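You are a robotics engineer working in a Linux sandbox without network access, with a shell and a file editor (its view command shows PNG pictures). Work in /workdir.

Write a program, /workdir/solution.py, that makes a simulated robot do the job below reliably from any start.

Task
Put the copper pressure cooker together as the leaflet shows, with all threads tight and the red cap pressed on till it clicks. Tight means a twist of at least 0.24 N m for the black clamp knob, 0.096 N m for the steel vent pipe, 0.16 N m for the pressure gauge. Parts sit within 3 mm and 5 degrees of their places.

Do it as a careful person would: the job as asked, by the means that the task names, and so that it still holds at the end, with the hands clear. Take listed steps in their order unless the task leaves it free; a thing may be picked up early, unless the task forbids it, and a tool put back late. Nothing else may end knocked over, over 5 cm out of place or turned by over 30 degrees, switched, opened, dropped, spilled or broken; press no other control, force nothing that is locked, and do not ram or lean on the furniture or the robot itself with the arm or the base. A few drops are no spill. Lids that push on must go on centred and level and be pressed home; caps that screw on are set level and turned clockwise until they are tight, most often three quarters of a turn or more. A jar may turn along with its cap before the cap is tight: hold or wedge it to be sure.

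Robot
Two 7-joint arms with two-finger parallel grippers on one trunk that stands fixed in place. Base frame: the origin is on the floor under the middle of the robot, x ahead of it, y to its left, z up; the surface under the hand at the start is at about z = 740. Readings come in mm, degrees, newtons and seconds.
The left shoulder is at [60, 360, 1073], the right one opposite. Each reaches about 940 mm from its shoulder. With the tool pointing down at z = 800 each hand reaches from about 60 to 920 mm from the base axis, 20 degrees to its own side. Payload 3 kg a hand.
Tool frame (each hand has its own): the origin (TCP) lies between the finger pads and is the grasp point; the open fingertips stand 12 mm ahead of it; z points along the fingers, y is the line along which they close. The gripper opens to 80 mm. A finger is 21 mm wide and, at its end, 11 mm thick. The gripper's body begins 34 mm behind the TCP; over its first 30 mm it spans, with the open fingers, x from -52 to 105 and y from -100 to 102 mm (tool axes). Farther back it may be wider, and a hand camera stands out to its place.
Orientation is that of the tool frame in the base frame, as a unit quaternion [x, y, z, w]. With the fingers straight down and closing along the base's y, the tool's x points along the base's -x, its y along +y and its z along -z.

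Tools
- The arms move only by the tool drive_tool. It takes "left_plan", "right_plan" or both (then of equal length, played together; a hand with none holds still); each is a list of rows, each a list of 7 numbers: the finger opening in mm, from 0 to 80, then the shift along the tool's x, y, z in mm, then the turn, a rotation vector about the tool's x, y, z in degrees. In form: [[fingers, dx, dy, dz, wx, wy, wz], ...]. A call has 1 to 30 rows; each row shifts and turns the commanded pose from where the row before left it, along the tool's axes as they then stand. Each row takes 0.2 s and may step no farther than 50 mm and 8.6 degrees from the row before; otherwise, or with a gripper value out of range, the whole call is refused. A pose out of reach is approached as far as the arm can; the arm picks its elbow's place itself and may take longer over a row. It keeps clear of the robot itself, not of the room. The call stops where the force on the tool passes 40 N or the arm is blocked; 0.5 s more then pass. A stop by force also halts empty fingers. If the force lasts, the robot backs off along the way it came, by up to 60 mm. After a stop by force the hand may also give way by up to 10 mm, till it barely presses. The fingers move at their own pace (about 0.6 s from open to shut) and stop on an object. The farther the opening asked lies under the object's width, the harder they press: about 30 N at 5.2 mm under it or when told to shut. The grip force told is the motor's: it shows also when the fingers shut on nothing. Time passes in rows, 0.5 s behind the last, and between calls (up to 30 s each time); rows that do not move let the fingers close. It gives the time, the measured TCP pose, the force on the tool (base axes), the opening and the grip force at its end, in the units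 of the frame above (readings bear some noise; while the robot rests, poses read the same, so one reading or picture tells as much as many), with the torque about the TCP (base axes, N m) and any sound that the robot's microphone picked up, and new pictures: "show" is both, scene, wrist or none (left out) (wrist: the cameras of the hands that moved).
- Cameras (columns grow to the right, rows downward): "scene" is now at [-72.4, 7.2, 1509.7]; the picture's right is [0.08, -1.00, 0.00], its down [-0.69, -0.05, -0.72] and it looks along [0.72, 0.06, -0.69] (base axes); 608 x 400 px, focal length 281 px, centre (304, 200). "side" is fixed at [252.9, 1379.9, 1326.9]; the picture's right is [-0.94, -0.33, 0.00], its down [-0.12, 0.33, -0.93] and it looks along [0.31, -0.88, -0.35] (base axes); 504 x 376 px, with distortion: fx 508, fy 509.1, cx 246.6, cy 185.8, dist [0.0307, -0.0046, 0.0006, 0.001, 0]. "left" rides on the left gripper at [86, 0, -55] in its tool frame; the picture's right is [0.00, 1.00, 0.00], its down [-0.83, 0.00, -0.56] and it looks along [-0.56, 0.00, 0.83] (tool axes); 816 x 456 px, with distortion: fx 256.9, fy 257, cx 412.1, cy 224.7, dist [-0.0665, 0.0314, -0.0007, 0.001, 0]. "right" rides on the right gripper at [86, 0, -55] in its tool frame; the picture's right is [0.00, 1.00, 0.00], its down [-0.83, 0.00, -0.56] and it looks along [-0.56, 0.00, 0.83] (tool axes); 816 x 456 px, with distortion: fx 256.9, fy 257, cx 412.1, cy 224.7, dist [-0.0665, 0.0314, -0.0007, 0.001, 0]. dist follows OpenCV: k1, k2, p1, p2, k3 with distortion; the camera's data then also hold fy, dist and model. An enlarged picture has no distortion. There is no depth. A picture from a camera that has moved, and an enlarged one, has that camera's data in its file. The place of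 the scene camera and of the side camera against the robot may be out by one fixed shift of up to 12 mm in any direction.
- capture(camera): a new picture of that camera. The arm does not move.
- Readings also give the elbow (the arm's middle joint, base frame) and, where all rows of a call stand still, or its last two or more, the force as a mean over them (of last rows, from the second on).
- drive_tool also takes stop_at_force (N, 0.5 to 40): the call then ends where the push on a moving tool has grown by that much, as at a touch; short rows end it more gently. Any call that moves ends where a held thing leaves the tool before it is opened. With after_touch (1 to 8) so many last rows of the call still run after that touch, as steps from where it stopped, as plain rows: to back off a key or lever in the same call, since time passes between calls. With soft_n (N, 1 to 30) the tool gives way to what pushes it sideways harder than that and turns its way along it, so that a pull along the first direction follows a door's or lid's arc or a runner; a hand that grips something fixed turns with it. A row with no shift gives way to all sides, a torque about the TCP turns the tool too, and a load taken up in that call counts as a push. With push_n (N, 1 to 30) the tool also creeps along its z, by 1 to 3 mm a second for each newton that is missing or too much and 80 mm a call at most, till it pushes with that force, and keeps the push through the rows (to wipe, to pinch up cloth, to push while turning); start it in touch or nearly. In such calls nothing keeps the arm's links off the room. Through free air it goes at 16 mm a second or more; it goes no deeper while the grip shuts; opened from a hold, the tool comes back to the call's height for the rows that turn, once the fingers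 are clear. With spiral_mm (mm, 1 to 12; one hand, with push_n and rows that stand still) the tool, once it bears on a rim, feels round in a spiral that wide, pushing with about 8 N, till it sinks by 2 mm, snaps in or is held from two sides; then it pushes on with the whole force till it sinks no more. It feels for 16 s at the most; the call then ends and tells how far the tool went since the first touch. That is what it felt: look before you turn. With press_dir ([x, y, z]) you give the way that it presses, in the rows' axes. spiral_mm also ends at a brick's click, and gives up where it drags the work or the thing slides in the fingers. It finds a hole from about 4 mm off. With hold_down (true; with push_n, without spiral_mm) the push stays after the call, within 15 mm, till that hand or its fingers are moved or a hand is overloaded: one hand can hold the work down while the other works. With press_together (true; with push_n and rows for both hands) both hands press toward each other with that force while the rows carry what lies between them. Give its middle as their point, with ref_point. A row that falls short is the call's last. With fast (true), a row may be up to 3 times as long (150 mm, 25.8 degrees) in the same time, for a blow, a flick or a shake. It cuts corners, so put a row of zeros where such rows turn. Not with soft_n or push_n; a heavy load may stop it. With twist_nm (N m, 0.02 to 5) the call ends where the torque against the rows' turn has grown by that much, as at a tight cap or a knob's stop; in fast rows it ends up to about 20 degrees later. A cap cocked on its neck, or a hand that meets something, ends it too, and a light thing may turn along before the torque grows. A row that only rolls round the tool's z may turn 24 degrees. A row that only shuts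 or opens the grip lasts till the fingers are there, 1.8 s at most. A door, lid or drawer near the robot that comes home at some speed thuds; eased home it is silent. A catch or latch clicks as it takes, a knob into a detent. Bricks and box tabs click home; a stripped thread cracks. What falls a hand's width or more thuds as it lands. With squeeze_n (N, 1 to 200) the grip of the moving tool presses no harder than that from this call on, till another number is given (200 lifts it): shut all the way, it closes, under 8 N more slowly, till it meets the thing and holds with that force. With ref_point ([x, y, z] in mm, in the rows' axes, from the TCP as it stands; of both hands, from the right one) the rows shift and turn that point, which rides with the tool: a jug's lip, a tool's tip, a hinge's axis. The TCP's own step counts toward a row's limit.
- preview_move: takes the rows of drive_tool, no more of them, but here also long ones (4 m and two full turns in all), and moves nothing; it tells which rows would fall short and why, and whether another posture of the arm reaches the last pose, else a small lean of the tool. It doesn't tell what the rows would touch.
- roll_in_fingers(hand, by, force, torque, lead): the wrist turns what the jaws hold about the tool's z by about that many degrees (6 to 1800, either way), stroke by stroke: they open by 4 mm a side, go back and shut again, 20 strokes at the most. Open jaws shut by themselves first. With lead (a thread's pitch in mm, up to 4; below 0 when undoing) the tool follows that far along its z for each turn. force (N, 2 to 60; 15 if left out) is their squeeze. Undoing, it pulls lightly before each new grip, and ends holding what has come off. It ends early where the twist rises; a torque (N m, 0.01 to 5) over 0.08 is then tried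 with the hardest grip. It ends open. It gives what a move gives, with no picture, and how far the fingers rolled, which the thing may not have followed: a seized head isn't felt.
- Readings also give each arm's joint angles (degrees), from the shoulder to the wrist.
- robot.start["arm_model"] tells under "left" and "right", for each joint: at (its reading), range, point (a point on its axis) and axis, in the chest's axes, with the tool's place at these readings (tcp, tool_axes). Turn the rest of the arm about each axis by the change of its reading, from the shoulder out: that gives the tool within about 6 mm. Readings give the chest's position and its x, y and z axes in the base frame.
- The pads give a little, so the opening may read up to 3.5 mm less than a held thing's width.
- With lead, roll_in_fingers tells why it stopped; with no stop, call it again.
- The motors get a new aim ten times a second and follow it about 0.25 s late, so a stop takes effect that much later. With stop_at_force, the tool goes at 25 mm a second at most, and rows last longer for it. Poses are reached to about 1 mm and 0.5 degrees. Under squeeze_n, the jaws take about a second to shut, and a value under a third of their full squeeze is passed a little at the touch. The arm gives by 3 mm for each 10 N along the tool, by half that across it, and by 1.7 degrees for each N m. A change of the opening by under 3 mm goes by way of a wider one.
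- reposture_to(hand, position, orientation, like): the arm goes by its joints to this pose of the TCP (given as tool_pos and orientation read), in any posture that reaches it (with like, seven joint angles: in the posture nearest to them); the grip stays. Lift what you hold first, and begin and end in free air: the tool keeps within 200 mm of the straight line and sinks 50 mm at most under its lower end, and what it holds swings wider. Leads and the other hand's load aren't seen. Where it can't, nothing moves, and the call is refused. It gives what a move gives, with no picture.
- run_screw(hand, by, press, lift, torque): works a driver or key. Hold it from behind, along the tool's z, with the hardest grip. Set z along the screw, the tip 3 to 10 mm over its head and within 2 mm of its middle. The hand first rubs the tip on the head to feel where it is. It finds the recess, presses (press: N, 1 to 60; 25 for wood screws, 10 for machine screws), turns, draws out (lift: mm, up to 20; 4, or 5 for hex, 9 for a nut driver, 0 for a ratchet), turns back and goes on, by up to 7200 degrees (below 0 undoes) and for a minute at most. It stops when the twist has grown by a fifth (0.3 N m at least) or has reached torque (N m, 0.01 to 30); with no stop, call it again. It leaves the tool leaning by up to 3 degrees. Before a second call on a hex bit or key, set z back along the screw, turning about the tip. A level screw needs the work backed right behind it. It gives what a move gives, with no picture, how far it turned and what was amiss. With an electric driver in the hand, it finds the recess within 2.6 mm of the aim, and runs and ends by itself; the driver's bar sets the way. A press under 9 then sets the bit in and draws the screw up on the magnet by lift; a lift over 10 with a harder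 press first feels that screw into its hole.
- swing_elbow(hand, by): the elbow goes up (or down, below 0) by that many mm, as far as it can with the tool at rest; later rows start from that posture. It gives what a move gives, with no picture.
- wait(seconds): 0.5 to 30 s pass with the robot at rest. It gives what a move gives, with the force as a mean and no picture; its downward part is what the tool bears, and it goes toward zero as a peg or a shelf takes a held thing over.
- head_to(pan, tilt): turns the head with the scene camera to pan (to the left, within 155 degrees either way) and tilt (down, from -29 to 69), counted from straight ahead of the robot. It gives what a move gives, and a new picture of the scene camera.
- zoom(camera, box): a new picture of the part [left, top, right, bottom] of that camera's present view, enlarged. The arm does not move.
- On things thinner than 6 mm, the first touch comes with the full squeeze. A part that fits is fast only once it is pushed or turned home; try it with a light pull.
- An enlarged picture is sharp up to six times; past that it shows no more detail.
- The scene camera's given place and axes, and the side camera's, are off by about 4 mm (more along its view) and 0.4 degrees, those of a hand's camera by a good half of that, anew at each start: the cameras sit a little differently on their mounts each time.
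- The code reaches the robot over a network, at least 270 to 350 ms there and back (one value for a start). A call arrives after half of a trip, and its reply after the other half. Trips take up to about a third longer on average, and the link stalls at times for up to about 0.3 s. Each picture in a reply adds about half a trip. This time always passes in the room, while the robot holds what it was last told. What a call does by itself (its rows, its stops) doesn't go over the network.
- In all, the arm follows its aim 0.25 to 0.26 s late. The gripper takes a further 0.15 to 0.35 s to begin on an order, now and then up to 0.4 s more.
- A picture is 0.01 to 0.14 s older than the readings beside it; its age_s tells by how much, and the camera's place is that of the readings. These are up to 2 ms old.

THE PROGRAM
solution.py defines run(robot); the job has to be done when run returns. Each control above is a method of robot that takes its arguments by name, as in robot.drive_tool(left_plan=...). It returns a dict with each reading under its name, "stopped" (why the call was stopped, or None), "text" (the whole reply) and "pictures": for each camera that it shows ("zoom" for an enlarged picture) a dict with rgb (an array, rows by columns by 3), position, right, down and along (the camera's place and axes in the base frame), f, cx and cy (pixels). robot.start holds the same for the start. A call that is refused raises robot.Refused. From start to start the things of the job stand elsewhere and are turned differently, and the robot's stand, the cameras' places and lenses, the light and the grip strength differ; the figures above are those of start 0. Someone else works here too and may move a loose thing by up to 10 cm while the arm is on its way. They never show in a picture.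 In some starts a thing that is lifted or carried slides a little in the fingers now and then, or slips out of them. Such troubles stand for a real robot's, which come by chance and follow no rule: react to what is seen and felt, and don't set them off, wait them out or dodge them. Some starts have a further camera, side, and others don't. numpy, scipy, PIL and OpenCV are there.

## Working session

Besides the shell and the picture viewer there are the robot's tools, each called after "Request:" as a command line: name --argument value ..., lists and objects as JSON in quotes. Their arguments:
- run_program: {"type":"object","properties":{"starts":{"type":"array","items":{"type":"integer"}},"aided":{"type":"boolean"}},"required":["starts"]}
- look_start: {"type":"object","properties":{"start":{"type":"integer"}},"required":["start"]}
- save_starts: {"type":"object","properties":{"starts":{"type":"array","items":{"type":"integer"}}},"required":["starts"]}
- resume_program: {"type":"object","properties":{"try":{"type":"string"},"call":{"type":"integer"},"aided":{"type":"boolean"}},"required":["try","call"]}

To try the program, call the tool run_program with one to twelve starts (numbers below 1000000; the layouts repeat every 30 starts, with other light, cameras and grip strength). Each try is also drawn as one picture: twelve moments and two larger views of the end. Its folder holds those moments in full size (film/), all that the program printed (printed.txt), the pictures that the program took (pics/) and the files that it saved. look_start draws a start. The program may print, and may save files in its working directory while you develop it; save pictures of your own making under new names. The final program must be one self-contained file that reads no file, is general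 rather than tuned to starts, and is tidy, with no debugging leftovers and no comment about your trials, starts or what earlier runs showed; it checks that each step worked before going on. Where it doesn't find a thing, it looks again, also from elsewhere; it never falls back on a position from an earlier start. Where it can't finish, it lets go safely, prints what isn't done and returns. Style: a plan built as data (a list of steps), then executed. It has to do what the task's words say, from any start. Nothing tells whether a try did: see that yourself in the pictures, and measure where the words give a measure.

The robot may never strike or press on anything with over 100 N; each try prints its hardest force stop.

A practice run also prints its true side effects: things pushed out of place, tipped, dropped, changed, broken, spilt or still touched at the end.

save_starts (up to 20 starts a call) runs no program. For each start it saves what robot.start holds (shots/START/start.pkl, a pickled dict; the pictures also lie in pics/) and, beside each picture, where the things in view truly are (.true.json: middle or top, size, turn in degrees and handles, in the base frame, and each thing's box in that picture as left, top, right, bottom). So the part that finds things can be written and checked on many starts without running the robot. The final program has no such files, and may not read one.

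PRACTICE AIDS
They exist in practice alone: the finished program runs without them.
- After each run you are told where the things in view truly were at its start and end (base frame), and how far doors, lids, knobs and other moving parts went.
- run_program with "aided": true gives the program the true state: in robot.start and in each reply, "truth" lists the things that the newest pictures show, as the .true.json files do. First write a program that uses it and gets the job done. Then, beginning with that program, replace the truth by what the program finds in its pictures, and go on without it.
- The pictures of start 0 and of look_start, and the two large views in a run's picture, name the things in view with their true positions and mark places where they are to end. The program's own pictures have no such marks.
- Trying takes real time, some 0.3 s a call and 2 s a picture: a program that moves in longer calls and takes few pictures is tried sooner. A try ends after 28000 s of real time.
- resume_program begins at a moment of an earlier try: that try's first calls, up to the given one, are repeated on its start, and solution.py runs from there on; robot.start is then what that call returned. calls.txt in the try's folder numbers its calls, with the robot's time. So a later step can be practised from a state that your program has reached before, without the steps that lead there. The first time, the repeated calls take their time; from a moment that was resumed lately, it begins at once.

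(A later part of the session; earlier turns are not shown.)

```bash
cd /workdir; cat src/i_scout.py src/h_plan_view.py; cat dev/t4.py dev/offs.py dev/spy.py
```

```text
# ---------------------------------------------------------------------------------------------
# Finding the parts and keeping track of them
# ---------------------------------------------------------------------------------------------

SWEEPS = (((620, 330, 0, -12), (760, 330, 0, 0), (740, 110, 0, 0), (620, 110, 0, -12)),
          ((600, 420, 15, -12), (760, 390, 30, 0), (760, 170, -25, 0), (600, 170, -15, -12)))
SNUG, SLIDING = (1, 1, 0.3, 0.1, 0.1, 0.5), (3, 3, 0.6, 0.3, 0.3, 3)
LOOSE, IN_FINGERS = (3, 3, 2, 6, 6, 10), (1.5, 0.7, 1.5, 1.5, 3, 3)
LEAST_SUPPORT, SURE_SUPPORT, LEAST_MERIT = 0.35, 0.45, 0.39


def tone_error(part, pose, views, others=()):
    """How far the tone at a part's marks is from its own, in units of the usual scatter."""
    if part.tone is None:
        return 0.0
    marks, samples = carry(pose, part.marks), []
    for view in views:
        seen = view.sees(marks + 0.5 * unit(view.eye - marks), [(part.shape, pose), *others])
        if seen.any():
            samples.append(view.sample(view.tones(1), marks[seen]))
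    if not samples:
        return np.inf
    return float(np.linalg.norm((np.median(np.concatenate(samples), axis=0) - part.tone) / TONE_SCATTER))


def spins_of(part, pose):
    """The poses that a small part may have taken unnoticed, by turning about its axis."""
    return [pose @ turn(Z * angle) for angle in np.arange(0, part.period if part.small else 1, TURN_STEP)]


class Scout:
    """Looks for the parts with the hand cameras."""

    def __init__(self, cell):
        self.cell, self.surveys = cell, 0

    def calibrate(self):
        """Calibrates each camera, at another place if its fingers don't stand out at the first."""
        for arm in self.cell.arms:
            self.cell.use(arm)
            for place, yaw in (((620, 400), 0), ((700, 250), 40), ((560, 430), -40)):
                self.cell.travel(arm, hand_pose((place[0], arm.side * place[1], TABLE + 260), yaw))
                if self.cell.cameras[arm].calibrate():
                    break
            else:
                raise Trouble(f"the {arm.name} camera does not make out its fingers")

    def look(self, points=None):
        cell = self.cell
        view = cell.cameras[cell.arm].look(points)
        if cell.load:
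            view.blinds.append((cell.load.shape, view.tool @ cell.hold))
        return view

    def look_at(self, part):
        """A view of a part with a margin round it."""
        return self.look(carry(part.pose, part.points[::3] + 8 * unit(part.points[::3] - part.shape.middle)))

    def look_round(self, part, also_wide=False):
        """Views of a part from two sides."""
        arm, poses = self.cell.viewpoints(part)
        self.cell.use(arm)
        views = []
        for pose in poses:
            self.cell.travel(arm, pose)
            views += [self.look_at(part), self.look()] if also_wide else [self.look_at(part)]
        return views

    def survey(self):
        """Looks over the whole table for all parts, from other places than the time before."""
        cell, views = self.cell, []
        if not self.surveys:
            self.calibrate()
        for arm in sorted(cell.arms, key=lambda arm: arm is not cell.arm):
            cell.use(arm)
            for x, y, yaw, lean in SWEEPS[self.surveys % len(SWEEPS)]:
                cell.travel(arm, hand_pose((x, 40 + arm.side * y, TABLE + 260), arm.side * yaw, lean))
                views.append(self.look())
        self.surveys += 1
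        plan, pot = PlanView(views), cell.parts["pot"]
        for part in cell.parts.values():
            if not part.small and not part.base and (part is pot or pot.pose is not None):
                self.find_large(cell.landmark(part), plan)
        if pot.pose is not None:
            self.find_small(plan)
        missing = [part.name for part in cell.parts.values() if part.pose is None and (part.grips or part is pot)]
        if missing:
            raise Trouble(f"not found: {', '.join(missing)}")

    def find_large(self, part, plan):
        """Confirms a large part at the pose where it was seen last, or else searches the map for it."""
        cell = self.cell
        assembly = [other for other in cell.parts.values() if other.root is part.root]
        others = cell.scenery(assembly)

        def confirm(guesses, leeway):
            views = plan.nearest(place_of(guesses[0]))
            fits = [fit(part.shape, guess, views, leeway, 5, others) for guess in guesses]
            fits = [(support, pose) for pose, support in fits
                    if support > (LEAST_SUPPORT if part.name != "leaflet" else 0.2) and tone_error(part, pose, views, others) < 2.2]
            return max(fits, key=lambda item: item[0])[1] if fits else None

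        pose = None if part.pose is None else confirm([part.pose], SLIDING)
        if pose is None:
            allowed = np.ones(plan.cells.shape[:2], bool)
            for other in cell.standing_parts(assembly):
                if not other.small:
                    allowed &= flat_distance(plan.cells, place_of(other.pose)) > 60
            if part.name == "leaflet":
                behind = plan.cells - place_of(cell.parts["pot"].pose)
                allowed &= (behind[..., 0] > 150) & (np.abs(behind[..., 1]) < 250)
            for guess in plan.guesses(part, allowed, part.pose[2, 3] - TABLE if part.base else 0.0):
                part.last, flipped = guess if part.last is None else part.last, guess @ turn(Z * 180)
                pose = confirm({"lid": [guess, flipped], "pot": [guess if guess[0, 1] > 0 else flipped]}.get(part.name, [guess]), SLIDING)
                if pose is not None:
                    break
        if len(assembly) == 1:
            part.lose()
            part.pose = self.find_fallen(part, plan) if pose is None and part.grips and part.last is not None else pose
        elif pose is not None:
            cell.relocate(part, pose)

    def find_fallen(self, part, plan):
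        """The pose of a large part that lies on something, or leans on it, near its last pose; None if it isn't there."""
        middle, others = carry(part.last, part.shape.middle), self.cell.scenery()
        on_table, yaws = raised(part.last, TABLE - part.lowest(part.last)), [0] if part.round else [0, -8, 8]

        def search(guesses, views, offsets, blur):
            fits = [fit(part.shape, guess, views, LOOSE, 2 * blur, others)
                    for guess in best_matches(part.shape, guesses, views, offsets, others, blur)[:6]]
            return max(fits, key=lambda found: found[1] * (tone_error(part, found[0], views, others) < 2.2))

        column = Part(part.name, Shape(cylinder(part.radius + 20, 0, 170)), 360, pose=shift(*middle[:2], TABLE))
        pose, support = search(part.slanted(on_table, (0, 8, 16, 26), 45, yaws), self.look_round(column),
                               lattice(spread(24, 3), spread(24, 3), np.arange(0, 125, 3)), 2)
        if support < SURE_SUPPORT:
            pose, support = search(part.slanted(on_table, range(10, 60, 9), 24, yaws), plan.nearest(middle),
                                   lattice(spread(126, 6), spread(126, 6), [0]), 4)
        return pose if support >= SURE_SUPPORT else None

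    def find_small(self, plan):
        """Takes a close look at whatever stands out on the table, and then over the cooker, till no small part is missing."""
        cell, lid = self.cell, self.cell.parts["lid"]
        loose = [part for part in cell.parts.values() if part.small and not part.base]
        cell.table_top, places = plan.ground(cell.parts["pot"], cell.parts["board"], cell.scenery(loose))
        for part in loose:
            if part.pose is not None and part.middle[2] < TABLE + 50 and not any(flat_distance(p, part.middle) < 10 for p in places[:10]):
                part.lose()
        places = [place_of(part.seat.pose(cell.parts[part.seat.base], part.seat.rest))
                  for part in loose if part.pose is None and part.seat and part.last[2, 3] > TABLE + 50] + places
        if lid.base:
            places += [carry(lid.pose, spot) for spot in lattice(spread(66, 33), spread(66, 33), [18]) if 0 < flat_distance(spot, 0) < 80]
        for place in places:
            known = [part for part in loose if part.pose is not None]
            if len(known) < len(loose) and all(flat_distance(place, part.middle) > part.shape.size / 3 + 8 for part in known):
                self.identify(place, [part for part in loose if part.pose is None])

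    def identify(self, place, suspects):
        """Tells which of the small parts is at a place, if any, and how it rests there."""
        cell = self.cell
        try:
            views = self.look_round(Part("thing", SMALL_THING, 360, pose=shift(place)))
        except Trouble:
            return
        others, board = cell.scenery(), cell.parts["board"]
        by_board = board.pose is not None and BOARD.distance(carry(inverse(board.pose), [place]), 25)[0] < 20
        levels = np.array([0, board.level]) + TABLE - place[2] if by_board and place[2] < TABLE + 10 else [0]
        offsets = lattice(spread(17, 1.4), spread(17, 1.4), levels)

        def rated(part, guess, offsets=lattice(*[spread(2, 1)] * 3)):
            pose, support = locate(part.shape, spins_of(part, guess), views, offsets, LOOSE, others)
            doubts = (0.3 * max(tone_error(part, pose, views, others) - 1, 0) + 0.03 * (tilt_of(pose) > 10)
                      + 0.04 * max(abs(cell.room(pose, part.points)[0]) - 0.8, 0))
            return support - doubts, part, pose

        options = []
        for part in {part.shape: part for part in reversed(suspects)}.values():
            rests = [(0, 0), (180, 0), *itertools.product([25], range(0, 360, 45)), *itertools.product(part.lying, range(0, 360, 20))]
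            guesses = [part.resting(place, *rest) for rest in rests]
            guesses += [pose for guess in guesses[:2] for pose in spins_of(part, guess)[1:]]
            options += [rated(part, guess) for guess in best_matches(part.shape, guesses, views, offsets, others, 0.7)[:4]
                        if tone_error(part, guess, views, others) < 2.5]
        if options:
            merit, part, pose = max(options, key=lambda option: option[0] + option[1].shape.size / 400)
            reverse = rated(part, pose @ turn(Y * 180, part.shape.middle), np.outer(spread(8, 1), axis_of(pose)))
            merit, part, pose = reverse if reverse[0] > merit else (merit, part, pose)
            if merit > LEAST_MERIT:
                part.pose = levelled(pose) if tilt_of(pose) < 3 else pose

    def track(self, part, views, may_tilt=True):
        """The pose of a part that should be near its known one. The newest view that shows it must bear it out."""
        others = self.cell.scenery([part])
        guess = levelled(part.pose) if tilt_of(part.pose) < 2 and not part.base else part.pose
        pose, support = guess, -1.0

        def search(guesses, leeway, rise):
            found = locate(part.shape, guesses, views, lattice(spread(8, 2), spread(8, 2), spread(rise, 2)), leeway, others)
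            return found if found[1] > support + 0.05 else (pose, support)

        if tilt_of(guess) < 2 or not may_tilt:
            pose, support = search(spins_of(part, guess), SLIDING, 0)
        if may_tilt:
            pose, support = search(spins_of(part, guess), LOOSE, 4)
        if part.period > 90:
            spun = [pose @ turn(Z * angle) for angle in spread(30, 1.5)]
            pose, support = search(best_matches(part.shape, spun, views[-2:], np.zeros((1, 3)), others)[:1], SLIDING, 0)
        if may_tilt and support < SURE_SUPPORT and not part.small:
            pose, support = search(part.slanted(guess, (5, 10, 15), 30), LOOSE, 4)
        newest = [view for view in views if len(view.outline(part.shape, pose, others)[0]) > 40][-1:] or views[-1:]
        if min(support, fit(part.shape, pose, newest, [0.05] * 6, 0.7, others)[1] * 1.4) < LEAST_SUPPORT:
            raise Trouble(f"the {part.name} is not where it was")
        return pose

    def check_hold(self):
        """Measures how the load sits in the fingers."""
        cell, part = self.cell, self.cell.load
        camera = cell.cameras[cell.arm]
        view = camera.look(carry(cell.arm.pose @ cell.hold, part.points[::3] + 6 * unit(part.points[::3] - part.shape.middle)))
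        view.blinds += cell.scenery()
        view = view.seen_from_tool()
        guesses = [turn(Y * angle, Z * PAD_MIDDLE) @ hold for angle in (0, -7, 7, -14, 14, -22, 22) for hold in spins_of(part, cell.hold)]
        slid, shifted = (locate(part.shape, guesses, [view], offsets, IN_FINGERS)
                         for offsets in (np.outer(np.arange(-2, 13), cell.arm.down), lattice(spread(10, 2), [0], spread(10, 2))))
        hold, support = shifted if shifted[1] > slid[1] + 0.06 else slid
        if support < LEAST_SUPPORT:
            raise Trouble(f"the {part.name} is not in the fingers as it should be")
        cell.hold = hold


# ---------------------------------------------------------------------------------------------
# The table from above
# ---------------------------------------------------------------------------------------------

CELL = 2.5


class PlanView:
    """A map of the table top, put together from several views."""

    def __init__(self, views):
        xs, ys = np.arange(440, 1100, CELL), np.arange(-740, 800, CELL)
        self.views, self.cells = views, lattice(xs, ys, [TABLE]).reshape(len(xs), len(ys), 3)

    def nearest(self, place):
        """The views that were taken nearest to a place."""
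        return sorted(self.views, key=lambda view: np.linalg.norm(view.eye - place))[:4]

    def layers(self, heights, others=()):
        """For each view, its tones at these heights over the cells, and how much each counts."""
        points = self.cells + np.multiply.outer(heights, Z)
        for view in self.views:
            distance = np.linalg.norm(points - view.eye, axis=-1)
            seen = distance < 560
            seen[seen] = view.sees(points[seen] + 0.3 * Z, others)
            weight = ndimage.binary_erosion(seen, np.ones((3, 3))) * (300 / distance) ** 4
            yield view.sample(view.tones(0.8), points), weight.astype(np.float32)

    @staticmethod
    def blend(layers):
        total, weights = 0.0, 0.0
        for values, weight in layers:
            total, weights = total + values * weight[..., None], weights + weight[..., None]
        return total / (weights + 0.02)

    def peaks(self, scores, least, apart):
        """The cells with the highest scores, the best first and no two of them near each other."""
        scores = scores.copy()
        while scores.max() > least:
            cell = np.unravel_index(scores.argmax(), scores.shape)
            yield cell
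            scores[flat_distance(self.cells, self.cells[cell]) < apart] = least

    def guesses(self, part, allowed, height):
        """Upright poses, so high over the table, at which the edges of a large part suit the map, the best first."""
        grain = self.blend((grain_of(cv2.GaussianBlur(tones, (0, 0), 0.7), 1.3), weight)
                           for tones, weight in self.layers(part.level + height))
        points, directions, _ = part.shape.outline(np.array([1.0, 1.0, 3000.0]), CELL,
                                                   lambda edge: np.abs(edge[:, 2] - part.level) < 7)
        half = int(flat_distance(points, 0).max() / CELL) + 2
        yaws = [0] if part.period == TURN_STEP else spread(min(part.period, 180) / 2, 200 / half)
        best, best_yaw = np.zeros(allowed.shape), np.zeros(allowed.shape)
        for yaw in yaws:
            template = np.zeros((2 * half + 1, 2 * half + 1, 2), np.float32)
            row, column = np.round(carry(turn(Z * yaw), points)[:, :2] / CELL + half).astype(int).T
            np.add.at(template, (row, column), toward(2 * (heading(directions) + yaw))[:, :2] * [1, -1] / len(points))
            scores = sum(cv2.filter2D(grain[..., i], -1, template[..., i], borderType=cv2.BORDER_CONSTANT) for i in (0, 1))
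            best, best_yaw = np.maximum(best, scores), np.where(scores > best, yaw, best_yaw)
        return [standing(self.cells[cell] + Z * height, best_yaw[cell])
                for cell in itertools.islice(self.peaks(best * allowed, 0.2, 40), 4)]

    def ground(self, pot, board, scenery):
        """The outline of the table top, and the places on it where something small stands out."""
        beyond = np.full(self.cells.shape[:2], np.inf)
        if board.pose is not None:
            beyond = (np.abs(carry(inverse(board.pose), self.cells)) - BOARD.box[1])[..., :2].max(axis=-1)
        on_board = beyond < 0
        heights = 0.5 + board.level * on_board
        near_pot = np.abs(self.cells[..., 0] - pot.pose[0, 3]) < 170
        layers = []
        for tones, weight in self.layers(heights, scenery):
            detail = tones - cv2.GaussianBlur(tones, (0, 0), 1.0)
            for surface, sure in ((on_board, on_board), (~on_board, ~on_board & near_pot)):
                sample = tones[sure & (weight > 0)]
                if len(sample) > 300:
                    tones[surface] -= np.median(sample, axis=0)
                else:
                    weight[surface] = 0
            weight[np.abs(beyond) < 4] = 0
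            contrasts = [np.linalg.norm(tones / np.float32([0.8, 0.3, 0.3]), axis=-1),
                         np.linalg.norm(detail, axis=-1) / 0.12, np.ones_like(weight)]
            layers.append((np.stack(contrasts, axis=-1).clip(0, 1), weight))
        foreign, crisp, seen = np.moveaxis(self.blend(layers), -1, 0)
        regions, _ = ndimage.label(ndimage.binary_erosion((foreign < 0.65 * seen) & (seen > 0.7), iterations=2))
        top = regions == np.bincount(regions[regions > 0]).argmax()
        corners = cv2.boxPoints(cv2.minAreaRect(self.cells[ndimage.binary_dilation(top, iterations=2)][:, :2].astype(np.float32)))
        table_top = Prism(corners, TABLE - 1, TABLE + 200)
        inside = polygon_distance(table_top.corners, self.cells[..., :2].reshape(-1, 2)).reshape(seen.shape) < -5
        foreign, crisp, seen = (cv2.GaussianBlur(layer * inside, (0, 0), 2.4) for layer in (foreign, crisp, seen))
        scores = np.sqrt(foreign * crisp) / seen.clip(0.8)
        return table_top, [self.cells[cell] + Z * board.level * on_board[cell]
                           for cell in itertools.islice(self.peaks(scores, 0.3, 22), 30)]
from mock import *
for n in map(int,sys.argv[1:]):
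    c=setup(n); pl=Planner(c); p=c.parts['trivet']; seat=PLAN[0][2]; t=time.process_time(); out=[]; s0=place_of(p.pose)[:2]
    try: m=fetch(c,pl,p,[Station(c,p,seat.pose(c.parts['pot'],seat.rest),seat.drop)],out); out.append(f'w{m.grip.width}')
    except Trouble as e: out.append(str(e))
    print(n,'pot',place_of(c.parts['pot'].pose)[:2],s0,*out,'%.0fs'%(time.process_time()-t),flush=True)
import re,glob,sys,numpy as np
def vec(s): return np.array([float(x) for x in s.split()])
for f in sorted(glob.glob('/workdir/runs/0[23][0-9]_*/log.txt')):
    if int(f.split('/')[3][:3])<int(sys.argv[1]): continue
    L=open(f).read().splitlines(); out={}
    for nm in ('trivet','insert'):
        mv=so=None; cur=None; res=[]
        for l in L:
            if 'MOUNT' in l: cur=l.split('MOUNT ')[1]
            if cur!=nm: continue
            if '  move '+nm in l: mv=l.split(nm)[1].split(' at')[0]
            m=re.search(r'set_on \[([^\]]*)\] T(\S+)',l)
            if m: so=vec(m[1]); T=m[2]
            m=re.search(r'INSPECTED '+nm+r' \[([^\]]*)\]',l)
            if m and so is not None: res.append(f"{mv} set {np.hypot(*so[:2]):.1f} T{T} end {np.hypot(*vec(m[1])[:2]):.1f}")
            m=re.search(r'TROUBLE the '+nm+r' is (\S+) mm',l)
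            if m and so is not None: res.append(f"{mv} set {np.hypot(*so[:2]):.1f} T{T} BAD {m[1]}")
        out[nm]=res or [f'{mv} ?']
    print(f.split('/')[3].replace('start',''),'|',';'.join(out['trivet']),'|',';'.join(out['insert']))

# ---- dev spying (not part of the solution)
import pickle, time, sys, traceback, os, resource
np.set_printoptions(precision=1, suppress=True, linewidth=220)
import builtins
def log(*a):
    with open('log.txt','a') as f: builtins.print(*a,file=f)
SPY={'n':0,'cell':None,'save':[]}
def now(): 
    return f"[{SPY['cell'].link.readings['time_s']:.0f}s c{SPY['n']} cpu{time.process_time():.0f}]"
def pp(P): return 'None' if P is None else f"{place_of(P)} T{tilt_of(P):.1f} y{heading(P[:3,0]):.1f}"
def wrap_method(cls,name,after):
    old=getattr(cls,name)
    def new(self,*a,**k):
        r=old(self,*a,**k); after(self,r,*a,**k); return r
    setattr(cls,name,new)
_ci=Cell.__init__
def ci(self,robot): SPY['cell']=self; _ci(self,robot)
Cell.__init__=ci
def _call(self,r,control,**k):
    SPY['n']+=1
    for h in ('left','right'):
        e=self.readings[h+'_elbow']; j=self.readings[h+'_joint angles']
        if abs(e[1])>SPY.get(h,(0,))[0]: SPY[h]=(abs(e[1]),SPY['n'],j[:4])
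    ex=[l[:110] for l in r['text'].splitlines() if l.startswith('heard') or ('stopped' in l and 'as much as was asked' not in l) or 'out of reach' in l]
    if ex and control!='swing_elbow': log(now(),'   !',control,ex)
wrap_method(Link,'call',_call)
LAST={}
_loc=locate
def locate(shape,guesses,views,offsets,leeway,others=()):
    r=_loc(shape,guesses,views,offsets,leeway,others); LAST.update(shape=shape,guess=guesses[0],views=views,res=r,others=others); return r
def draw(tag,things=None):
    ims=[]
    for v in LAST['views'][-4:]:
        im=np.ascontiguousarray(v.rgb.copy())
        for sh,pose in things or [(LAST['shape'],LAST['res'][0])]:
            for p in v.project(v.outline(sh,pose,LAST['others'])[0]): cv2.circle(im,tuple(np.round(p*16).astype(int)),16,(0,255,0),-1,cv2.LINE_AA,4)
        ims.append(cv2.resize(im,(816,456)))
    cv2.imwrite('d%04d_%s.jpg'%(SPY['n'],tag.replace(' ','_')),np.hstack(ims)[...,::-1])
def packed(v): 
    n={id(p.shape):p.name for p in SPY['cell'].parts.values()}
    return dict(pic={k:(cv2.imencode('.png',x)[1] if k=='rgb' else x) for k,x in v.picture.items()},camera=v.camera,tool=v.tool,width=SPY['cell'].arm.width,load=[(n[id(s)],P) for s,P in v.blinds if id(s) in n])
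def keep(tag,views,**k):
    c=SPY['cell']
    with open('views.pkl','ab') as f: pickle.dump(dict(tag=tag,n=SPY['n'],views=[packed(v) for v in views],poses={n:p.pose for n,p in c.parts.items() if p is not c.load},truth=c.link.readings.get('truth'),**k),f)
def guarded(cls,name,label):
    old=getattr(cls,name)
    def new(self,*a,**k):
        c=SPY['cell']; nm=(a[0] if a else c.load).name; ok=False
        try: r=old(self,*a,**k); ok=True; return r
        finally:
            if LAST:
                P,s=LAST['res']; g=LAST['guess']
                log(now(),f"  {label} {nm} {pp(P) if label=='track' else ''} d{carry(P,LAST['shape'].middle)-carry(g,LAST['shape'].middle)} r{turn_of(P@inverse(g))} s{s:.2f}"+('' if ok else ' FAILED')+(f' w{c.arm.width}' if label=='hold' else ''))
                draw(label+'_'+nm)
                if not ok or s<0.5 or label=='hold': keep(label,LAST['views'],name=nm,guess=g,res=P)
    setattr(cls,name,new)
guarded(Scout,'track','track'); guarded(Scout,'check_hold','hold')
wrap_method(Scout,'find_large',lambda s,r,part,plan:log(now(),'  large',part.name,pp(part.pose)))
_lr=Scout.look_round
def lr(self,part,**k): LAST['round']=_lr(self,part,**k); return LAST['round']
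Scout.look_round=lr
_id=Scout.identify
def idf(self,place,suspects):
    _id(self,place,suspects); f=[p for p in suspects if p.pose is not None]
    V=LAST['round']; keep('identify',V,place=place,suspects=[p.name for p in suspects])
    if f:
        p=f[0]; o=self.cell.scenery([p]); LAST.update(views=V,others=o); draw('id_'+p.name,[(p.shape,p.pose)])
        log(now(),'  id',place,p.name,pp(p.pose),'mid',p.middle,'s%.2f tone %.1f'%(fit(p.shape,p.pose,V,[.05]*6,.7,o)[1],tone_error(p,p.pose,V,o)),truth(p))
    else: log(now(),'  id',place,'nothing')
Scout.identify=idf
wrap_method(Scout,'find_small',lambda s,r,plan:keep('survey',plan.views))
wrap_method(Camera,'calibrate',lambda s,r:log(now(),'  calib',r,place_of(s.mount)))


def lean_(H): return round(180-float(tilt_of(H)))
def desc(m): return m.arm.name[0]+'/'.join(str(lean_(s.hand))+(f'd{s.drop:.0f}' if s.drop else '')+(f's{s.stroke:.0f}' if s.stroke else '') for s in m.stances)+f'({m.cost:.0f}) w{m.grip.width} at {place_of(m.stations[-1].pose)}'
wrap_method(Planner,'first_move',lambda s,r,part,t:log(now(),'  move',part.name,desc(r)))
wrap_method(Planner,'visit',lambda s,r,part,*a,**k:log(now(),'  visit',part.name,desc(r)))
def announce(name):
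    old=getattr(Fitter,name)
    def new(self,*a,**k):
        log(now(),name.upper(),a[0].name if a else '')
        try: return old(self,*a,**k)
        except Trouble as e: log(now(),'  TROUBLE',e); raise
    setattr(Fitter,name,new)
for n in ('mount','screw','press','recover'): announce(n)
def _lower(self,r,depth,*a,**k):
    c=SPY['cell']; log(now(),f'  lower {depth:.1f} touch={r} F{self.force}',('load '+pp(self.pose@c.hold)) if c.load else place_of(self.pose))
wrap_method(Arm,'lower',_lower)
def _wind(self,r,angle,about,**k):
    if angle>0: log(now(),f"  wind {angle:.0f} T{self.torque_about(about):.3f} F{self.force} w{self.width} gf{self.reading('grip_force')} off{(place_of(self.pose)-about)}")
wrap_method(Arm,'wind',_wind)
TQ=[]
wrap_method(Arm,'torque_about',lambda s,r,p:TQ.append(r))
wrap_method(Fitter,'try_torque',lambda s,r,part,goal:log(now(),f"  torque {r[1]:.3f} gf{s.cell.arm.reading('grip_force')} goal {goal:.3f} turned {part.turned:.0f}",' '.join(f'{t:.2f}' for t in TQ[-r[0]//TRIAL_STEP:]),'F',s.cell.arm.force))
def truth(part,pose=None):
    T=SPY['cell'].link.readings.get('truth')
    if not T: return ''
    T=T['things'] if isinstance(T,dict) else T
    mid=carry(part.pose if pose is None else pose,part.shape.middle*Z); c=[t for t in T if part.name.split()[-1] in t['name']]
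    if not c: return ' (no truth)'
    t=min(c,key=lambda t:np.linalg.norm(mid-t['centre'])); return f" TRUE {part.name} {t['centre']} y{t['yaw']} T{t['tilt']} err{mid-t['centre']}"
def _insp(self,r,part,height=None):
    m=part.motion(part.pose,part.seat.pose(part.base,height)); log(now(),'  INSPECTED',part.name,part.middle-carry(m,part.middle),turn_of(m),truth(part),truth(part.base))
wrap_method(Fitter,'inspect',_insp)
def _set(self,r,part,seat,stance):
    c=self.cell; log(now(),'  set_on',pp(inverse(c.parts[seat.base].pose)@c.arm.pose@c.hold),'F',c.arm.force,truth(part,c.arm.pose@c.hold) if stance.drop else '',truth(c.parts[seat.base]) if stance.drop else '')
wrap_method(Arm,'stir',lambda s,r,radius,*a:log(now(),'  STIR',radius,pp(s.pose@SPY['cell'].hold),s.force))
wrap_method(Scout,'find_fallen',lambda s,r,part,plan:log(now(),'  fallen',part.name,pp(r),truth(part,r) if r is not None else ''))
wrap_method(Fitter,'set_on',_set)
wrap_method(Fitter,'slide',lambda s,r,m:log(now(),'  SLID',desc(m),pp(s.cell.parts['lid'].pose),truth(s.cell.parts['pot'])))
wrap_method(Cell,'way_up',lambda s,r,arm:np.linalg.norm(place_of(r)-place_of(arm.aim))>1 and log(now(),'  WAY UP',place_of(r)-place_of(arm.aim)))
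def spied(run):
    def wrapped(robot):
        try: run(robot)
        except Exception as e:
            log(traceback.format_exc()); print('CRASH',repr(e)[:150])
        log(now(),'mem',resource.getrusage(resource.RUSAGE_SELF).ru_maxrss//1024,'ELBOW',SPY['left'],SPY['right'])
    return wrapped
run=spied(run)
```

```bash
cd /workdir; cat src/d_arm.py; sed -n 1,60p src/a_geometry.py
```

```text
# ---------------------------------------------------------------------------------------------
# Arms
# ---------------------------------------------------------------------------------------------

OPEN, SHUT = 80.0, 0.0
ROWS_PER_CALL = 30
GIVE = 0.3
FULL_SQUEEZE = 200
ARM_LENGTH, STRAIGHT_ELBOW, LEAST_SLACK = 719.0, 27.0, 3.0
FARTHEST_ACROSS, FOREARM_RADIUS = 235.0, 52.0


class Kinematics:
    """The joint model of one arm, for many poses at a time."""

    def __init__(self, model, chest):
        self.rest = np.array(model["at"], float)
        self.axes = unit(model["axis"]) @ chest[:3, :3].T
        self.points = carry(chest, model["point"])
        self.screws = np.array([np.block([[np.cross(np.eye(3), axis), np.cross(point, axis)[:, None]], [np.zeros(4)]])
                                for axis, point in zip(self.axes, self.points)])
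        self.tool = chest @ frame(np.array(model["tool_axes"]).T, model["tcp"])
        self.limits = np.array(model["range"], float)
        self.shoulder = self.points[0]
        self.sense = np.sign(self.axes[0][2])
        self.reserve = 0.0

    def forward(self, joints):
        """Tool poses, and the axes and places of the joints."""
        change = np.radians(joints - self.rest)[..., None, None]
        poses = np.eye(4) + np.sin(change) * self.screws + (1 - np.cos(change)) * (self.screws @ self.screws)
        for joint in range(1, 7):
            poses[:, joint] = poses[:, joint - 1] @ poses[:, joint]
        axes, points = (np.einsum("njab,jb->nja", poses[..., :3, :3], vectors) for vectors in (self.axes, self.points))
        return poses[:, -1] @ self.tool, axes, points + place_of(poses)

    def forearm(self, joints):
        """The middles of balls that together take up the room of the wrist and the forearm."""
        _, axes, points = self.forward(joints)
        ways = np.stack([axes[:, 5], unit(points[:, 3] - points[:, 5])], axis=1)
        return points[:, 5:6] + lattice(spread(84, 42), (0, 70, 140)) @ ways

    def solve(self, poses):
        """Elbow-up joint angles for these poses, and the slack of each: degrees to a joint's limit or mm to full stretch."""
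        poses = np.reshape(poses, (-1, 4, 4))
        out = heading(place_of(poses) - 200 * axis_of(poses) - self.shoulder)
        joints = np.tile([0.0, 35, 0, 95, 0, 50, 0], (len(poses), 1))
        joints[:, 0] = self.sense * out
        middle = self.limits[6].mean()
        joints[:, 6] = middle + wrap(self.sense * (out - self.twist(poses)) - middle)
        for _ in range(25):
            now, axes, points = self.forward(joints)
            miss = np.concatenate([(place_of(poses) - place_of(now)) / 200,
                                   np.radians(turn_of(poses @ inverse(now))),
                                   -0.02 * np.radians(joints[:, 2:3])], axis=1)
            jacobian = np.zeros((len(poses), 7, 7))
            jacobian[:, :3] = np.cross(axes, place_of(now)[:, None] - points).transpose(0, 2, 1) / 200
            jacobian[:, 3:6] = axes.transpose(0, 2, 1)
            jacobian[:, 6, 2] = 0.02
            normal = jacobian.transpose(0, 2, 1) @ jacobian + 2e-3 * np.eye(7)
            step = np.degrees(np.linalg.solve(normal, jacobian.transpose(0, 2, 1) @ miss[..., None])[..., 0])
            joints += step * np.minimum(1, 20 / np.abs(step).max(axis=1, keepdims=True).clip(1e-9))
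            joints[:, 3] = np.maximum(joints[:, 3], 30)
            if np.abs(step).max() < 0.05:
                break
        joints[:, 6] = middle + wrap(joints[:, 6] - middle)
        slack = np.minimum(joints - self.limits[:, 0], self.limits[:, 1] - joints)
        slack[:, 3] = np.minimum(slack[:, 3], ARM_LENGTH * (1 - np.cos(np.radians(joints[:, 3] - STRAIGHT_ELBOW) / 2)) - self.reserve)
        slack[:, 2], slack[:, 4], slack[:, 6] = 55 - np.abs(joints[:, 2]), 90 - np.abs(joints[:, 4]), slack[:, 6] - 15
        across = -np.sign(self.shoulder[1]) * carry(poses, [Z * 0, Z * -200])[..., 1]
        slack = np.c_[slack, (FARTHEST_ACROSS - across) / 5]
        reached = np.abs(miss[:, :6]).max(axis=1) < 0.005
        return joints, np.where(reached, slack.min(axis=1), -90.0)

    @staticmethod
    def twist(poses):
        """The yaw of a hand once its lean is taken out."""
        quaternion = Rotation.from_matrix((poses @ FINGERS_DOWN)[..., :3, :3]).as_quat()
        return wrap(2 * np.degrees(np.arctan2(quaternion[..., 2], quaternion[..., 3])))


class Link:
    """The robot's controls, with its newest readings and the sounds heard so far."""

    def __init__(self, robot):
        self.robot, self.readings, self.sounds = robot, dict(robot.start), []

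    def call(self, control, **arguments):
        try:
            reply = getattr(self.robot, control)(**arguments)
        except self.robot.Refused as refusal:
            raise Trouble(f"{control} was refused: {refusal}") from None
        self.readings.update({key: value for key, value in reply.items() if key != "pictures"})
        self.sounds += [word for line in reply["text"].splitlines() if line.startswith("heard") for word in re.findall("[a-z]+", line)[1:]]
        return reply


class Arm:
    """One arm with its gripper."""

    def __init__(self, link, name):
        self.link, self.name = link, name
        start = link.readings
        chest = frame(np.array(start["chest axes"]).T, start["chest position"])
        self.kinematics = Kinematics(start["arm_model"][name], chest)
        self.side = np.sign(self.kinematics.shoulder[1])
        self.opening = OPEN
        self.aim = self.pose

    def reading(self, what):
        return np.array(self.link.readings[f"{self.name}_{what}"], float)

    @property
    def pose(self):
        return frame(Rotation.from_quat(self.reading("orientation")).as_matrix(), self.reading("tool_pos"))

    @property
    def width(self):
        return float(self.reading("grip_width"))

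    @property
    def force(self):
        return self.reading("ft_force")

    @property
    def down(self):
        """Straight down, in the tool's axes."""
        return [float(v) for v in -self.aim[2, :3]]

    def torque_about(self, point):
        """The torque against a clockwise turn about the upright through a point."""
        return (self.reading("wrist_torque") + np.cross(place_of(self.pose) - point, self.force) / 1000)[2]

    def slack(self, poses):
        return self.kinematics.solve(poses)[1]

    def within_reach(self, poses):
        """The poses, with those that are too far out drawn in toward the shoulder."""
        poses = np.array(poses)
        inward = unit((self.kinematics.shoulder - place_of(poses)) * [1, 1, 0])
        short = flat_distance(place_of(poses), self.kinematics.shoulder) > 600
        for _ in range(30):
            if short.any():
                short[short] = self.slack(poses[short]) < LEAST_SLACK
                poses[short, :3, 3] += 6 * inward[short]
        return list(poses)

    def raise_elbow(self):
        """Brings the elbow back over the arm if it has wandered to one side."""
        if abs(self.reading("joint angles")[2]) > 20:
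            self.link.call("swing_elbow", hand=self.name, by=150)
            self.aim = self.pose

    def follow(self, way, **options):
        """Drives along a way of poses and finger openings, one row each, and gives the last reply."""
        for first in range(0, len(way), ROWS_PER_CALL):
            rows = []
            for item in way[first:first + ROWS_PER_CALL]:
                pose, self.opening = (self.aim, item) if np.isscalar(item) else (item, self.opening)
                step = inverse(self.aim) @ pose
                rows.append([round(float(v), 4) for v in (self.opening, *place_of(step), *turn_of(step))])
                self.aim = pose
            reply = self.link.call("drive_tool", **{f"{self.name}_plan": rows}, **options)
            gap, spin = place_of(self.pose) - place_of(self.aim), turn_of(self.pose @ inverse(self.aim))
            if reply["stopped"] or "push_n" in options or np.linalg.norm(gap) > 5 or np.linalg.norm(spin) > 2:
                self.aim = shift(-GIVE * (self.force @ axis_of(self.pose)) * axis_of(self.pose)) @ self.pose
            elif np.linalg.norm(self.force) < 2.5:
                self.aim = shift(gap / 3) @ turn(spin / 3, place_of(self.aim)) @ self.aim
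            if "out of reach" in reply["text"]:
                self.aim, self.kinematics.reserve = self.pose, min(self.kinematics.reserve + 3, 9)
                raise Trouble(f"the {self.name} hand fell short of its aim")
            if reply["stopped"]:
                break
        return reply

    def line(self, target, step=35.0, start=None):
        """Poses along the straight way to the target."""
        start = self.aim if start is None else start
        way, spin = place_of(target) - place_of(start), turn_of(target @ inverse(start))
        return [shift(way * t) @ turn(spin * t, place_of(start)) @ start
                for t in steps_up_to(1, max(np.linalg.norm(way) / step, np.linalg.norm(spin) / 8))]

    def arc(self, start, target, step=40.0):
        """Poses along a straight way on which the hand turns round the side that its last joint allows."""
        kinematics = self.kinematics
        ends = np.array([start, target])
        joints, _ = kinematics.solve(ends)
        twists = kinematics.twist(ends)
        expected = kinematics.sense * (np.diff(joints[:, 0]) - np.diff(joints[:, 6]))[0]
        spin = expected + wrap(twists[1] - twists[0] - expected)
        leans = [turn_of(swing(-Z, axis_of(end))) for end in ends]
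        way = place_of(target) - place_of(start)
        angle = np.hypot(spin, np.linalg.norm(leans[1] - leans[0])) + 0.2 * np.linalg.norm(leans[1] - leans[0])
        return [shift(place_of(start) + way * t) @ turn(leans[0] * (1 - t) + leans[1] * t)
                @ turn(Z * (twists[0] + spin * t)) @ FINGERS_DOWN for t in steps_up_to(1, max(np.linalg.norm(way) / step, angle / 7.5))]

    def move(self, target, step=35.0, **options):
        return self.follow(self.line(target, step) + [target], **options)

    def hold_still(self, rows=2, **options):
        return self.follow([self.aim] * rows, **options)

    def settle(self, target, within=0.6):
        """Nudges the aim till the hand reads as being at the target, or bears on something."""
        for _ in range(5):
            way, spin = place_of(target) - place_of(self.pose), turn_of(target @ inverse(self.pose))
            way, spin = way * (np.abs(way) > within), spin * (np.abs(spin) > 0.7 * within)
            if not way.any() and not spin.any() or max(np.hypot(*self.force[:2]), self.force[2]) > 3:
                break
            aim = shift(way) @ turn(spin, place_of(self.aim)) @ self.aim
            if self.follow(self.line(aim, 4) + [aim], stop_at_force=8)["stopped"]:
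                break

    def set_fingers(self, opening, **options):
        return self.follow([min(opening, OPEN), self.aim], **options)

    def wind(self, angle, about, **options):
        """Turns the hand clockwise about the upright through a point."""
        if tilt_of(self.aim) > 178 and flat_distance(place_of(self.pose), about) < 1.5:
            way = [self.aim @ turn(Z * done) for done in steps_up_to(angle, abs(angle) / 23.9)]
        else:
            way = [turn(-Z * done, about) @ self.aim for done in steps_up_to(angle, abs(angle) / 8)]
        if self.follow(way + way[-1:], **options)["stopped"]:
            raise Trouble(f"the {self.name} hand was stopped in a turn")

    def stir(self, radius, twist, about):
        """Bears down lightly while circling and twisting to and fro about a point, to find the way past a rim."""
        way = [shift(radius * toward(angle)) @ turn(Z * twist * np.sin(np.radians(2.5 * angle)), about) @ self.aim
               for angle in np.arange(0.0, 720, 40)]
        self.follow(way + [self.aim], push_n=3, press_dir=self.down)

    def lower(self, depth, step=1.0, force=4.0):
        """Goes straight down and tells whether it touched something on the way."""
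        return bool(self.move(raised(self.aim, -depth), step, stop_at_force=force)["stopped"])
"""Assembles the pressure cooker as its leaflet shows.

Every part has a small solid model that is fitted to the edges in the hand cameras' pictures, on the
table, in the fingers and at its place. Grasps are searched for reach and clearance. The job is the
list PLAN at the end of the file; each step is checked before the next one begins.

Units are mm, degrees, N and N m. A pose is a 4 x 4 matrix, in the base frame unless named otherwise.
"""
import contextlib
import functools
import itertools
import re
from dataclasses import dataclass

import cv2
import numpy as np
from scipy import ndimage
from scipy.spatial import cKDTree
from scipy.spatial.transform import Rotation


class Trouble(Exception):
    """Something did not go as planned."""


class Misplaced(Trouble):
    """A part is seen near its seat, but not on it."""


# ---------------------------------------------------------------------------------------------
# Poses
# ---------------------------------------------------------------------------------------------

X, Y, Z = np.eye(3)


def unit(v):
    v = np.asarray(v, float)
    return v / np.maximum(np.linalg.norm(v, axis=-1, keepdims=True), 1e-9)


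def frame(rotation=np.eye(3), position=(0, 0, 0)):
    pose = np.eye(4)
    pose[:3, :3], pose[:3, 3] = rotation, position
    return pose


def shift(*offset):
    return frame(position=np.ravel(offset))


def turn(vector, about=(0, 0, 0)):
    """The turn by a rotation vector about a point."""
    rotation = Rotation.from_rotvec(np.asarray(vector, float), degrees=True).as_matrix()
    return frame(rotation, about - rotation @ np.asarray(about, float))


def turn_of(pose):
    return Rotation.from_matrix(pose[..., :3, :3]).as_rotvec(degrees=True)
```

```bash
cd /workdir/dev; (timeout 550 python t4.py 2 7 16 > /tmp/t4a.txt 2>&1 &) ; timeout 550 python t4.py 5 21 1; sleep 5; cat /tmp/t4a.txt; python offs.py 29
```

```text
5 pot [740. -66.] [881. 154.] l8/8(6) >[810. 456.]T0 l8/8d40(33) w25 51s
21 pot [740. -66.] [885. 149.] l8/8(7) >[810. 468.]T0 l8/8d40(33) w25 46s
1 pot [740.   4.] [855. 217.] l8/8d40(34) w25 53s
2 pot [776. -31.] [895. 178.] l16/16(8) >[798. 492.]T0 l8/8d40(34) w25 43s
7 pot [776. -31.] [912. 189.] l16/16(8) >[810. 468.]T0 l8/8d40(34) w25 39s
16 pot [776. -31.] [888. 183.] l16/16d46(48) w25 45s
029_10 |  l0/1d36(27) w3.5 set 0.8 T0.3 end 0.8 |  r35/35d8(14) w19.7 set 0.4 T0.2 end 0.4
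029_11 |  l0/0d36(28) w3.5 set 0.8 T0.8 end 1.0 |  r25/25(4) w19.7 set 2.1 T0.1 end 2.2
029_12 |  l0/0d36(25) w25 set 0.4 T0.2 end 1.3 |  r35/35d8(15) w19.7 set 0.5 T0.2 end 2.3
029_13 |  l0/0d36(29) w3.5 set 1.0 T1.0 end 1.1 |  r25/25(4) w19.7 set 0.8 T0.2 end 0.9
029_14 |  l0/0d36(29) w3.5 set 0.5 T1.3 end 1.1 |  r17/16(2) w19.7 set 1.6 T0.1 end 1.7
029_15 |  l0/0d36(25) w25 set 0.4 T0.1 end 0.8 |  r25/25(9) w19.7 set 2.2 T0.2 end 1.6
029_16 |  l8/8d40(35) w3.5 set 0.9 T0.2 end 2.4 |  r35/35d8(11) w19.7 set 0.2 T0.2 end 1.4
029_37 |  l16/16d46(41) w3.5 set 0.6 T0.2 end 1.3 |  r25/25(8) w19.7 set 2.3 T0.2 end 1.6
029_8 |  l8/8d40(31) w3.5 set 0.3 T0.2 end 0.4 |  r35/35d8(15) w19.7 set 0.6 T0.1 end 1.2
029_9 |  l8/8d40(34) w3.5 set 0.1 T0.5 end 0.9 |  r25/25(7) w19.7 set 1.1 T0.1 end 1.1
030_18 |  l0/0d36(25) w25 set 1.0 T0.2 end 1.7 |  r35/35d8(13) w19.7 set 0.6 T0.2 end 1.2
030_19 |  l0/0d36(34) w3.5 set 0.7 T0.2 end 0.9 |  r25/25(4) w19.7 set 0.6 T0.1 end 0.5
030_30 |  l0/1d36(27) w25 set 0.4 T0.1 end 0.8 |  r35/35d8(12) w19.7 set 0.0 T0.2 end 0.5
030_31 |  l0/0d36(36) w3.5 set 0.3 T0.2 end 1.3 |  r25/25(4) w19.7 ?
030_32 |  l8/8d40(36) w3.5 set 0.9 T0.3 end 1.5 |  r35/35d8(12) w19.7 set 0.8 T0.1 end 0.4
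030_33 |  l8/8d40(37) w3.5 set 0.4 T0.2 end 1.1 |  r25/25(4) w19.7 set 0.4 T0.2 end 1.3
030_34 |  l0/0d36(27) w25 set 0.2 T0.2 end 0.3 |  r35/35d8(15) w19.7 set 0.5 T0.2 end 0.1
030_35 |  l16/16d46(44) w3.5 set 0.6 T0.2 end 0.5 |  r16/16(2) w19.7 set 0.6 T0.1 end 0.6
030_36 |  l0/0d36(25) w25 set 0.1 T0.0 end 0.2 |  r25/25(6) w19.7 set 0.4 T0.2 end 0.4
030_47 |  l0/0d36(25) w25 set 0.8 T0.1 end 1.1 |  r35/35d8(14) w19.7 set 0.4 T0.3 end 0.6
031_5 | None ? | None ?
032_19 |  l0/0d36(34) w3.5 set 0.3 T0.3 end 1.6 |  r25/25(4) w19.7 set 0.3 T0.1 end 0.3
032_30 |  l0/0d36(29) w25 set 0.9 T0.3 end 0.6 |  r35/35d8(12) w19.7 set 0.2 T0.1 end 0.3
032_31 |  l0/0d36(36) w3.5 set 0.2 T0.1 end 0.9 |  r25/25(4) w19.7 ?
032_32 |  l0/0d40(40) w3.5 ? | None ?
032_33 |  l8/8d40(37) w3.5 set 0.4 T0.2 end 1.6 |  r25/25(4) w19.7 set 1.4 T0.2 end 1.4
032_36 |  l9/0d36(34) w3.5 set 0.0 T0.4 end 1.2 |  r25/25(6) w19.7 set 0.6 T0.2 end 0.7
032_38 |  l8/8d40(36) w3.5 set 0.6 T0.2 end 0.6 |  r35/35d8(15) w19.7 set 0.2 T0.2 end 0.6
032_40 |  l0/0d36(28) w25 set 0.3 T0.3 end 0.7 |  r35/35d8(14) w19.7 set 0.2 T0.2 end 0.7
032_42 |  l0/0d36(25) w25 set 0.5 T0.3 end 0.7 |  r35/35d8(15) w19.7 set 0.4 T0.2 end 0.5
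032_47 |  l0/0d36(25) w25 set 0.4 T0.0 end 0.9 |  r35/35d8(14) w19.7 set 0.6 T0.2 end 1.5
033_20 |  l8/8d40(36) w3.5 set 0.3 T0.2 end 0.6 |  r25/25(8) w19.7 set 0.1 T0.2 end 0.4
033_21 |  l0/0d36(32) w3.5 set 0.7 T0.3 end 1.0 |  r16/16(2) w19.7 set 0.6 T0.3 end 1.3
033_22 |  l0/0d36(25) w25 set 0.2 T0.2 end 0.8 |  r35/35d8(12) w19.7 set 0.2 T0.2 end 1.8
033_23 |  l0/0d36(27) w25 set 0.6 T0.2 end 1.1 |  r25/25(10) w19.7 set 1.0 T0.2 end 0.8
033_24 |  l8/8d40(37) w3.5 set 0.4 T0.2 end 1.1 |  r25/25(7) w19.7 set 0.8 T0.1 end 1.0
033_25 |  l0/0d36(35) w3.5 set 0.3 T0.2 end 1.5 |  r25/25(4) w19.7 set 0.4 T0.2 end 0.4
033_26 |  l0/0d36(28) w25 set 0.5 T0.2 end 1.0 |  r25/25(4) w19.7 set 0.4 T0.0 end 0.2
033_27 |  l8/8d40(38) w3.5 set 0.5 T0.2 end 1.1 |  r16/16(2) w19.7 set 0.2 T0.2 end 0.1
033_28 |  l0/0d36(36) w3.5 set 0.3 T0.1 end 1.3 |  r25/25(4) w19.7 set 1.3 T0.2 end 1.0
033_29 |  l0/0d36(25) w25 set 0.4 T0.2 end 2.1 |  r35/35d8(16) w19.7 set 0.3 T0.1 end 0.5
035_14 |  l0/0d36(25) w25 set 0.4 T0.2 end 0.4 |  r16/16(2) w19.7 set 0.2 T0.1 end 1.1
035_16 |  l8/8d40(36) w3.5 set 0.3 T0.1 end 0.5 |  r0/0(0) w19.7 set 0.2 T0.2 end 0.8
035_2 |  l8/8d40(36) w3.5 ? |  r0/0(0) w19.7 set 0.3 T0.0 end 0.3
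035_22 |  l1/0d36(25) w25 set 0.3 T0.1 end 0.5 |  r25/25(4) w19.7 set 0.3 T0.1 end 0.2
035_23 |  l0/0d36(25) w25 set 0.4 T0.2 end 0.4 |  l16/16(2) w19.7 set 1.2 T0.2 end 1.8
035_7 |  l8/8d40(36) w3.5 set 0.8 T0.2 end 1.2 |  r0/0(0) w19.7 set 0.9 T0.1 end 0.8
036_2 | None ? | None ?
036_21 | None ? | None ?
036_5 | None ? | None ?
036_7 | None ? | None ?
```

```bash
cd /workdir/dev; cat ed.py | head -30; cat askew.py; cat drop.py; cat build.sh; grep -n "OFF_CENTRE\|faults\|roomy" ../src/*.py
```

```text
def sub(path,a,b):
    path='/workdir/src/'+path+'.py' if '/' not in path else path
    s=open(path).read(); assert s.count(a)==1,(path,a[:80],s.count(a)); open(path,'w').write(s.replace(a,b))
def between(path,a,b,new):
    path='/workdir/src/'+path+'.py' if '/' not in path else path
    s=open(path).read(); assert s.count(a)==1,(path,a,s.count(a)); i=s.index(a); j=len(s) if b is None else s.index(b,i); open(path,'w').write(s[:i]+new+s[j:])

# ---- dev: the first grip of trivet and insert is taken askew
_fm=Planner.first_move; _DONE=set()
def _askew_first(self,part,targets):
    if part.name in ('trivet','insert') and part.name not in _DONE:
        _DONE.add(part.name); source=Station(self.cell,part,part.pose); rng=np.random.default_rng()
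        for least in (rng.choice([30,45]),15):
            G=[g for g in askew(part.grips) if abs(g.skew)>=least and 24<lean_(g.pose)<41 and flat_distance(place_of(g.pose),0)>40]
            best=min((self.cheapest(G,(source,s)) for s in self.stopovers(part,0)),key=lambda m:m.cost)
            if best.arm: log(now(),'  ASKEW',part.name,desc(best),best.grip.skew,place_of(best.grip.pose)); return best
    return _fm(self,part,targets)
Planner.first_move=_askew_first
del PLAN[2:]

# ---- dev: forced slip-outs, to practise the recovery
import re as _re
_rng=np.random.default_rng(int(_re.search(r'start(\d+)',os.getcwd())[1]) if 'start' in os.getcwd() else None)
_P={'trivet':.15,'insert':.2,'ring':.3,'lid':.3}
_DROPS={n:(_rng.uniform(5,480) if _rng.random()<_P.get(n,.5) else None) for n in ('trivet','insert','ring','lid','first knob','second knob','vent pipe','cap','gauge','weight')}
log('cwd',os.getcwd(),'DROPS',_DROPS)
_lc=Link.call
def _dropping(self,control,**k):
    c=SPY['cell']
    if control=='drive_tool' and c is not None and getattr(c,'load',None) is not None and _DROPS.get(c.load.name) is not None and 'push_n' not in k:
        key=c.arm.name+'_plan'; rows=k.get(key)
        if rows and rows[0][0]==0:
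            done=np.cumsum([np.linalg.norm(r[1:4]) for r in rows])
            if done[-1]>_DROPS[c.load.name]:
                i=int(np.argmax(done>_DROPS[c.load.name])); _DROPS[c.load.name]=None; w=min(c.arm.width+14,80)
                rows=rows[:i]+[[w]+[v*.5 for v in r[1:]] for r in rows[i:i+2]]+[[w,0,0,0,0,0,0]]*3+[[0]*7]*4
                r=_lc(self,control,**{key:rows[:30]}); log(now(),'  FORCED DROP',c.load.name,pp(c.arm.pose@c.hold))
                r=dict(r); r['stopped']='the held thing left the tool'; return r
            _DROPS[c.load.name]-=done[-1]
    return _lc(self,control,**k)
Link.call=_dropping
#!/bin/bash
# build.sh [experiment.py]: solution.py from src, with an experiment appended if given
cd /workdir; cat src/*.py > dev/sol.py; cat src/*.py "$@" > solution.py; python3 -m py_compile solution.py
../src/f_parts.py:180:    At a blind seat, the part hides its base from the camera on the way down. A roomy one does not centre it.
../src/f_parts.py:189:    roomy: bool = False
../src/k_fitter.py:7:OFF_CENTRE, OFF_POST, OFF_HEIGHT, OFF_ANGLE = 2.4, 4.5, 2.8, 4.5
../src/k_fitter.py:18:        self.origin, self.grip, self.faults = None, None, []
../src/k_fitter.py:179:            if seat.roomy:
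../src/k_fitter.py:203:        off_centre = flat_distance(miss, 0) > (OFF_CENTRE if part.seat.roomy else OFF_POST)
../src/k_fitter.py:243:            self.faults.append(f"{fault}, where the fingers can't get at it")
../src/l_plan.py:13:    ("mount", "trivet", Seat("pot", (0, 0, 4.7), entry=93.75, drop=58, roomy=True)),
../src/l_plan.py:14:    ("mount", "insert", Seat("pot", (0, 0, 21.3), entry=93.75, drop=8, roomy=True)),
../src/l_plan.py:53:    if steps or fitter.faults:
../src/l_plan.py:54:        print("Not done:", "; ".join(fitter.faults + [f"{action} {name}" for action, name, *_ in steps]))
```

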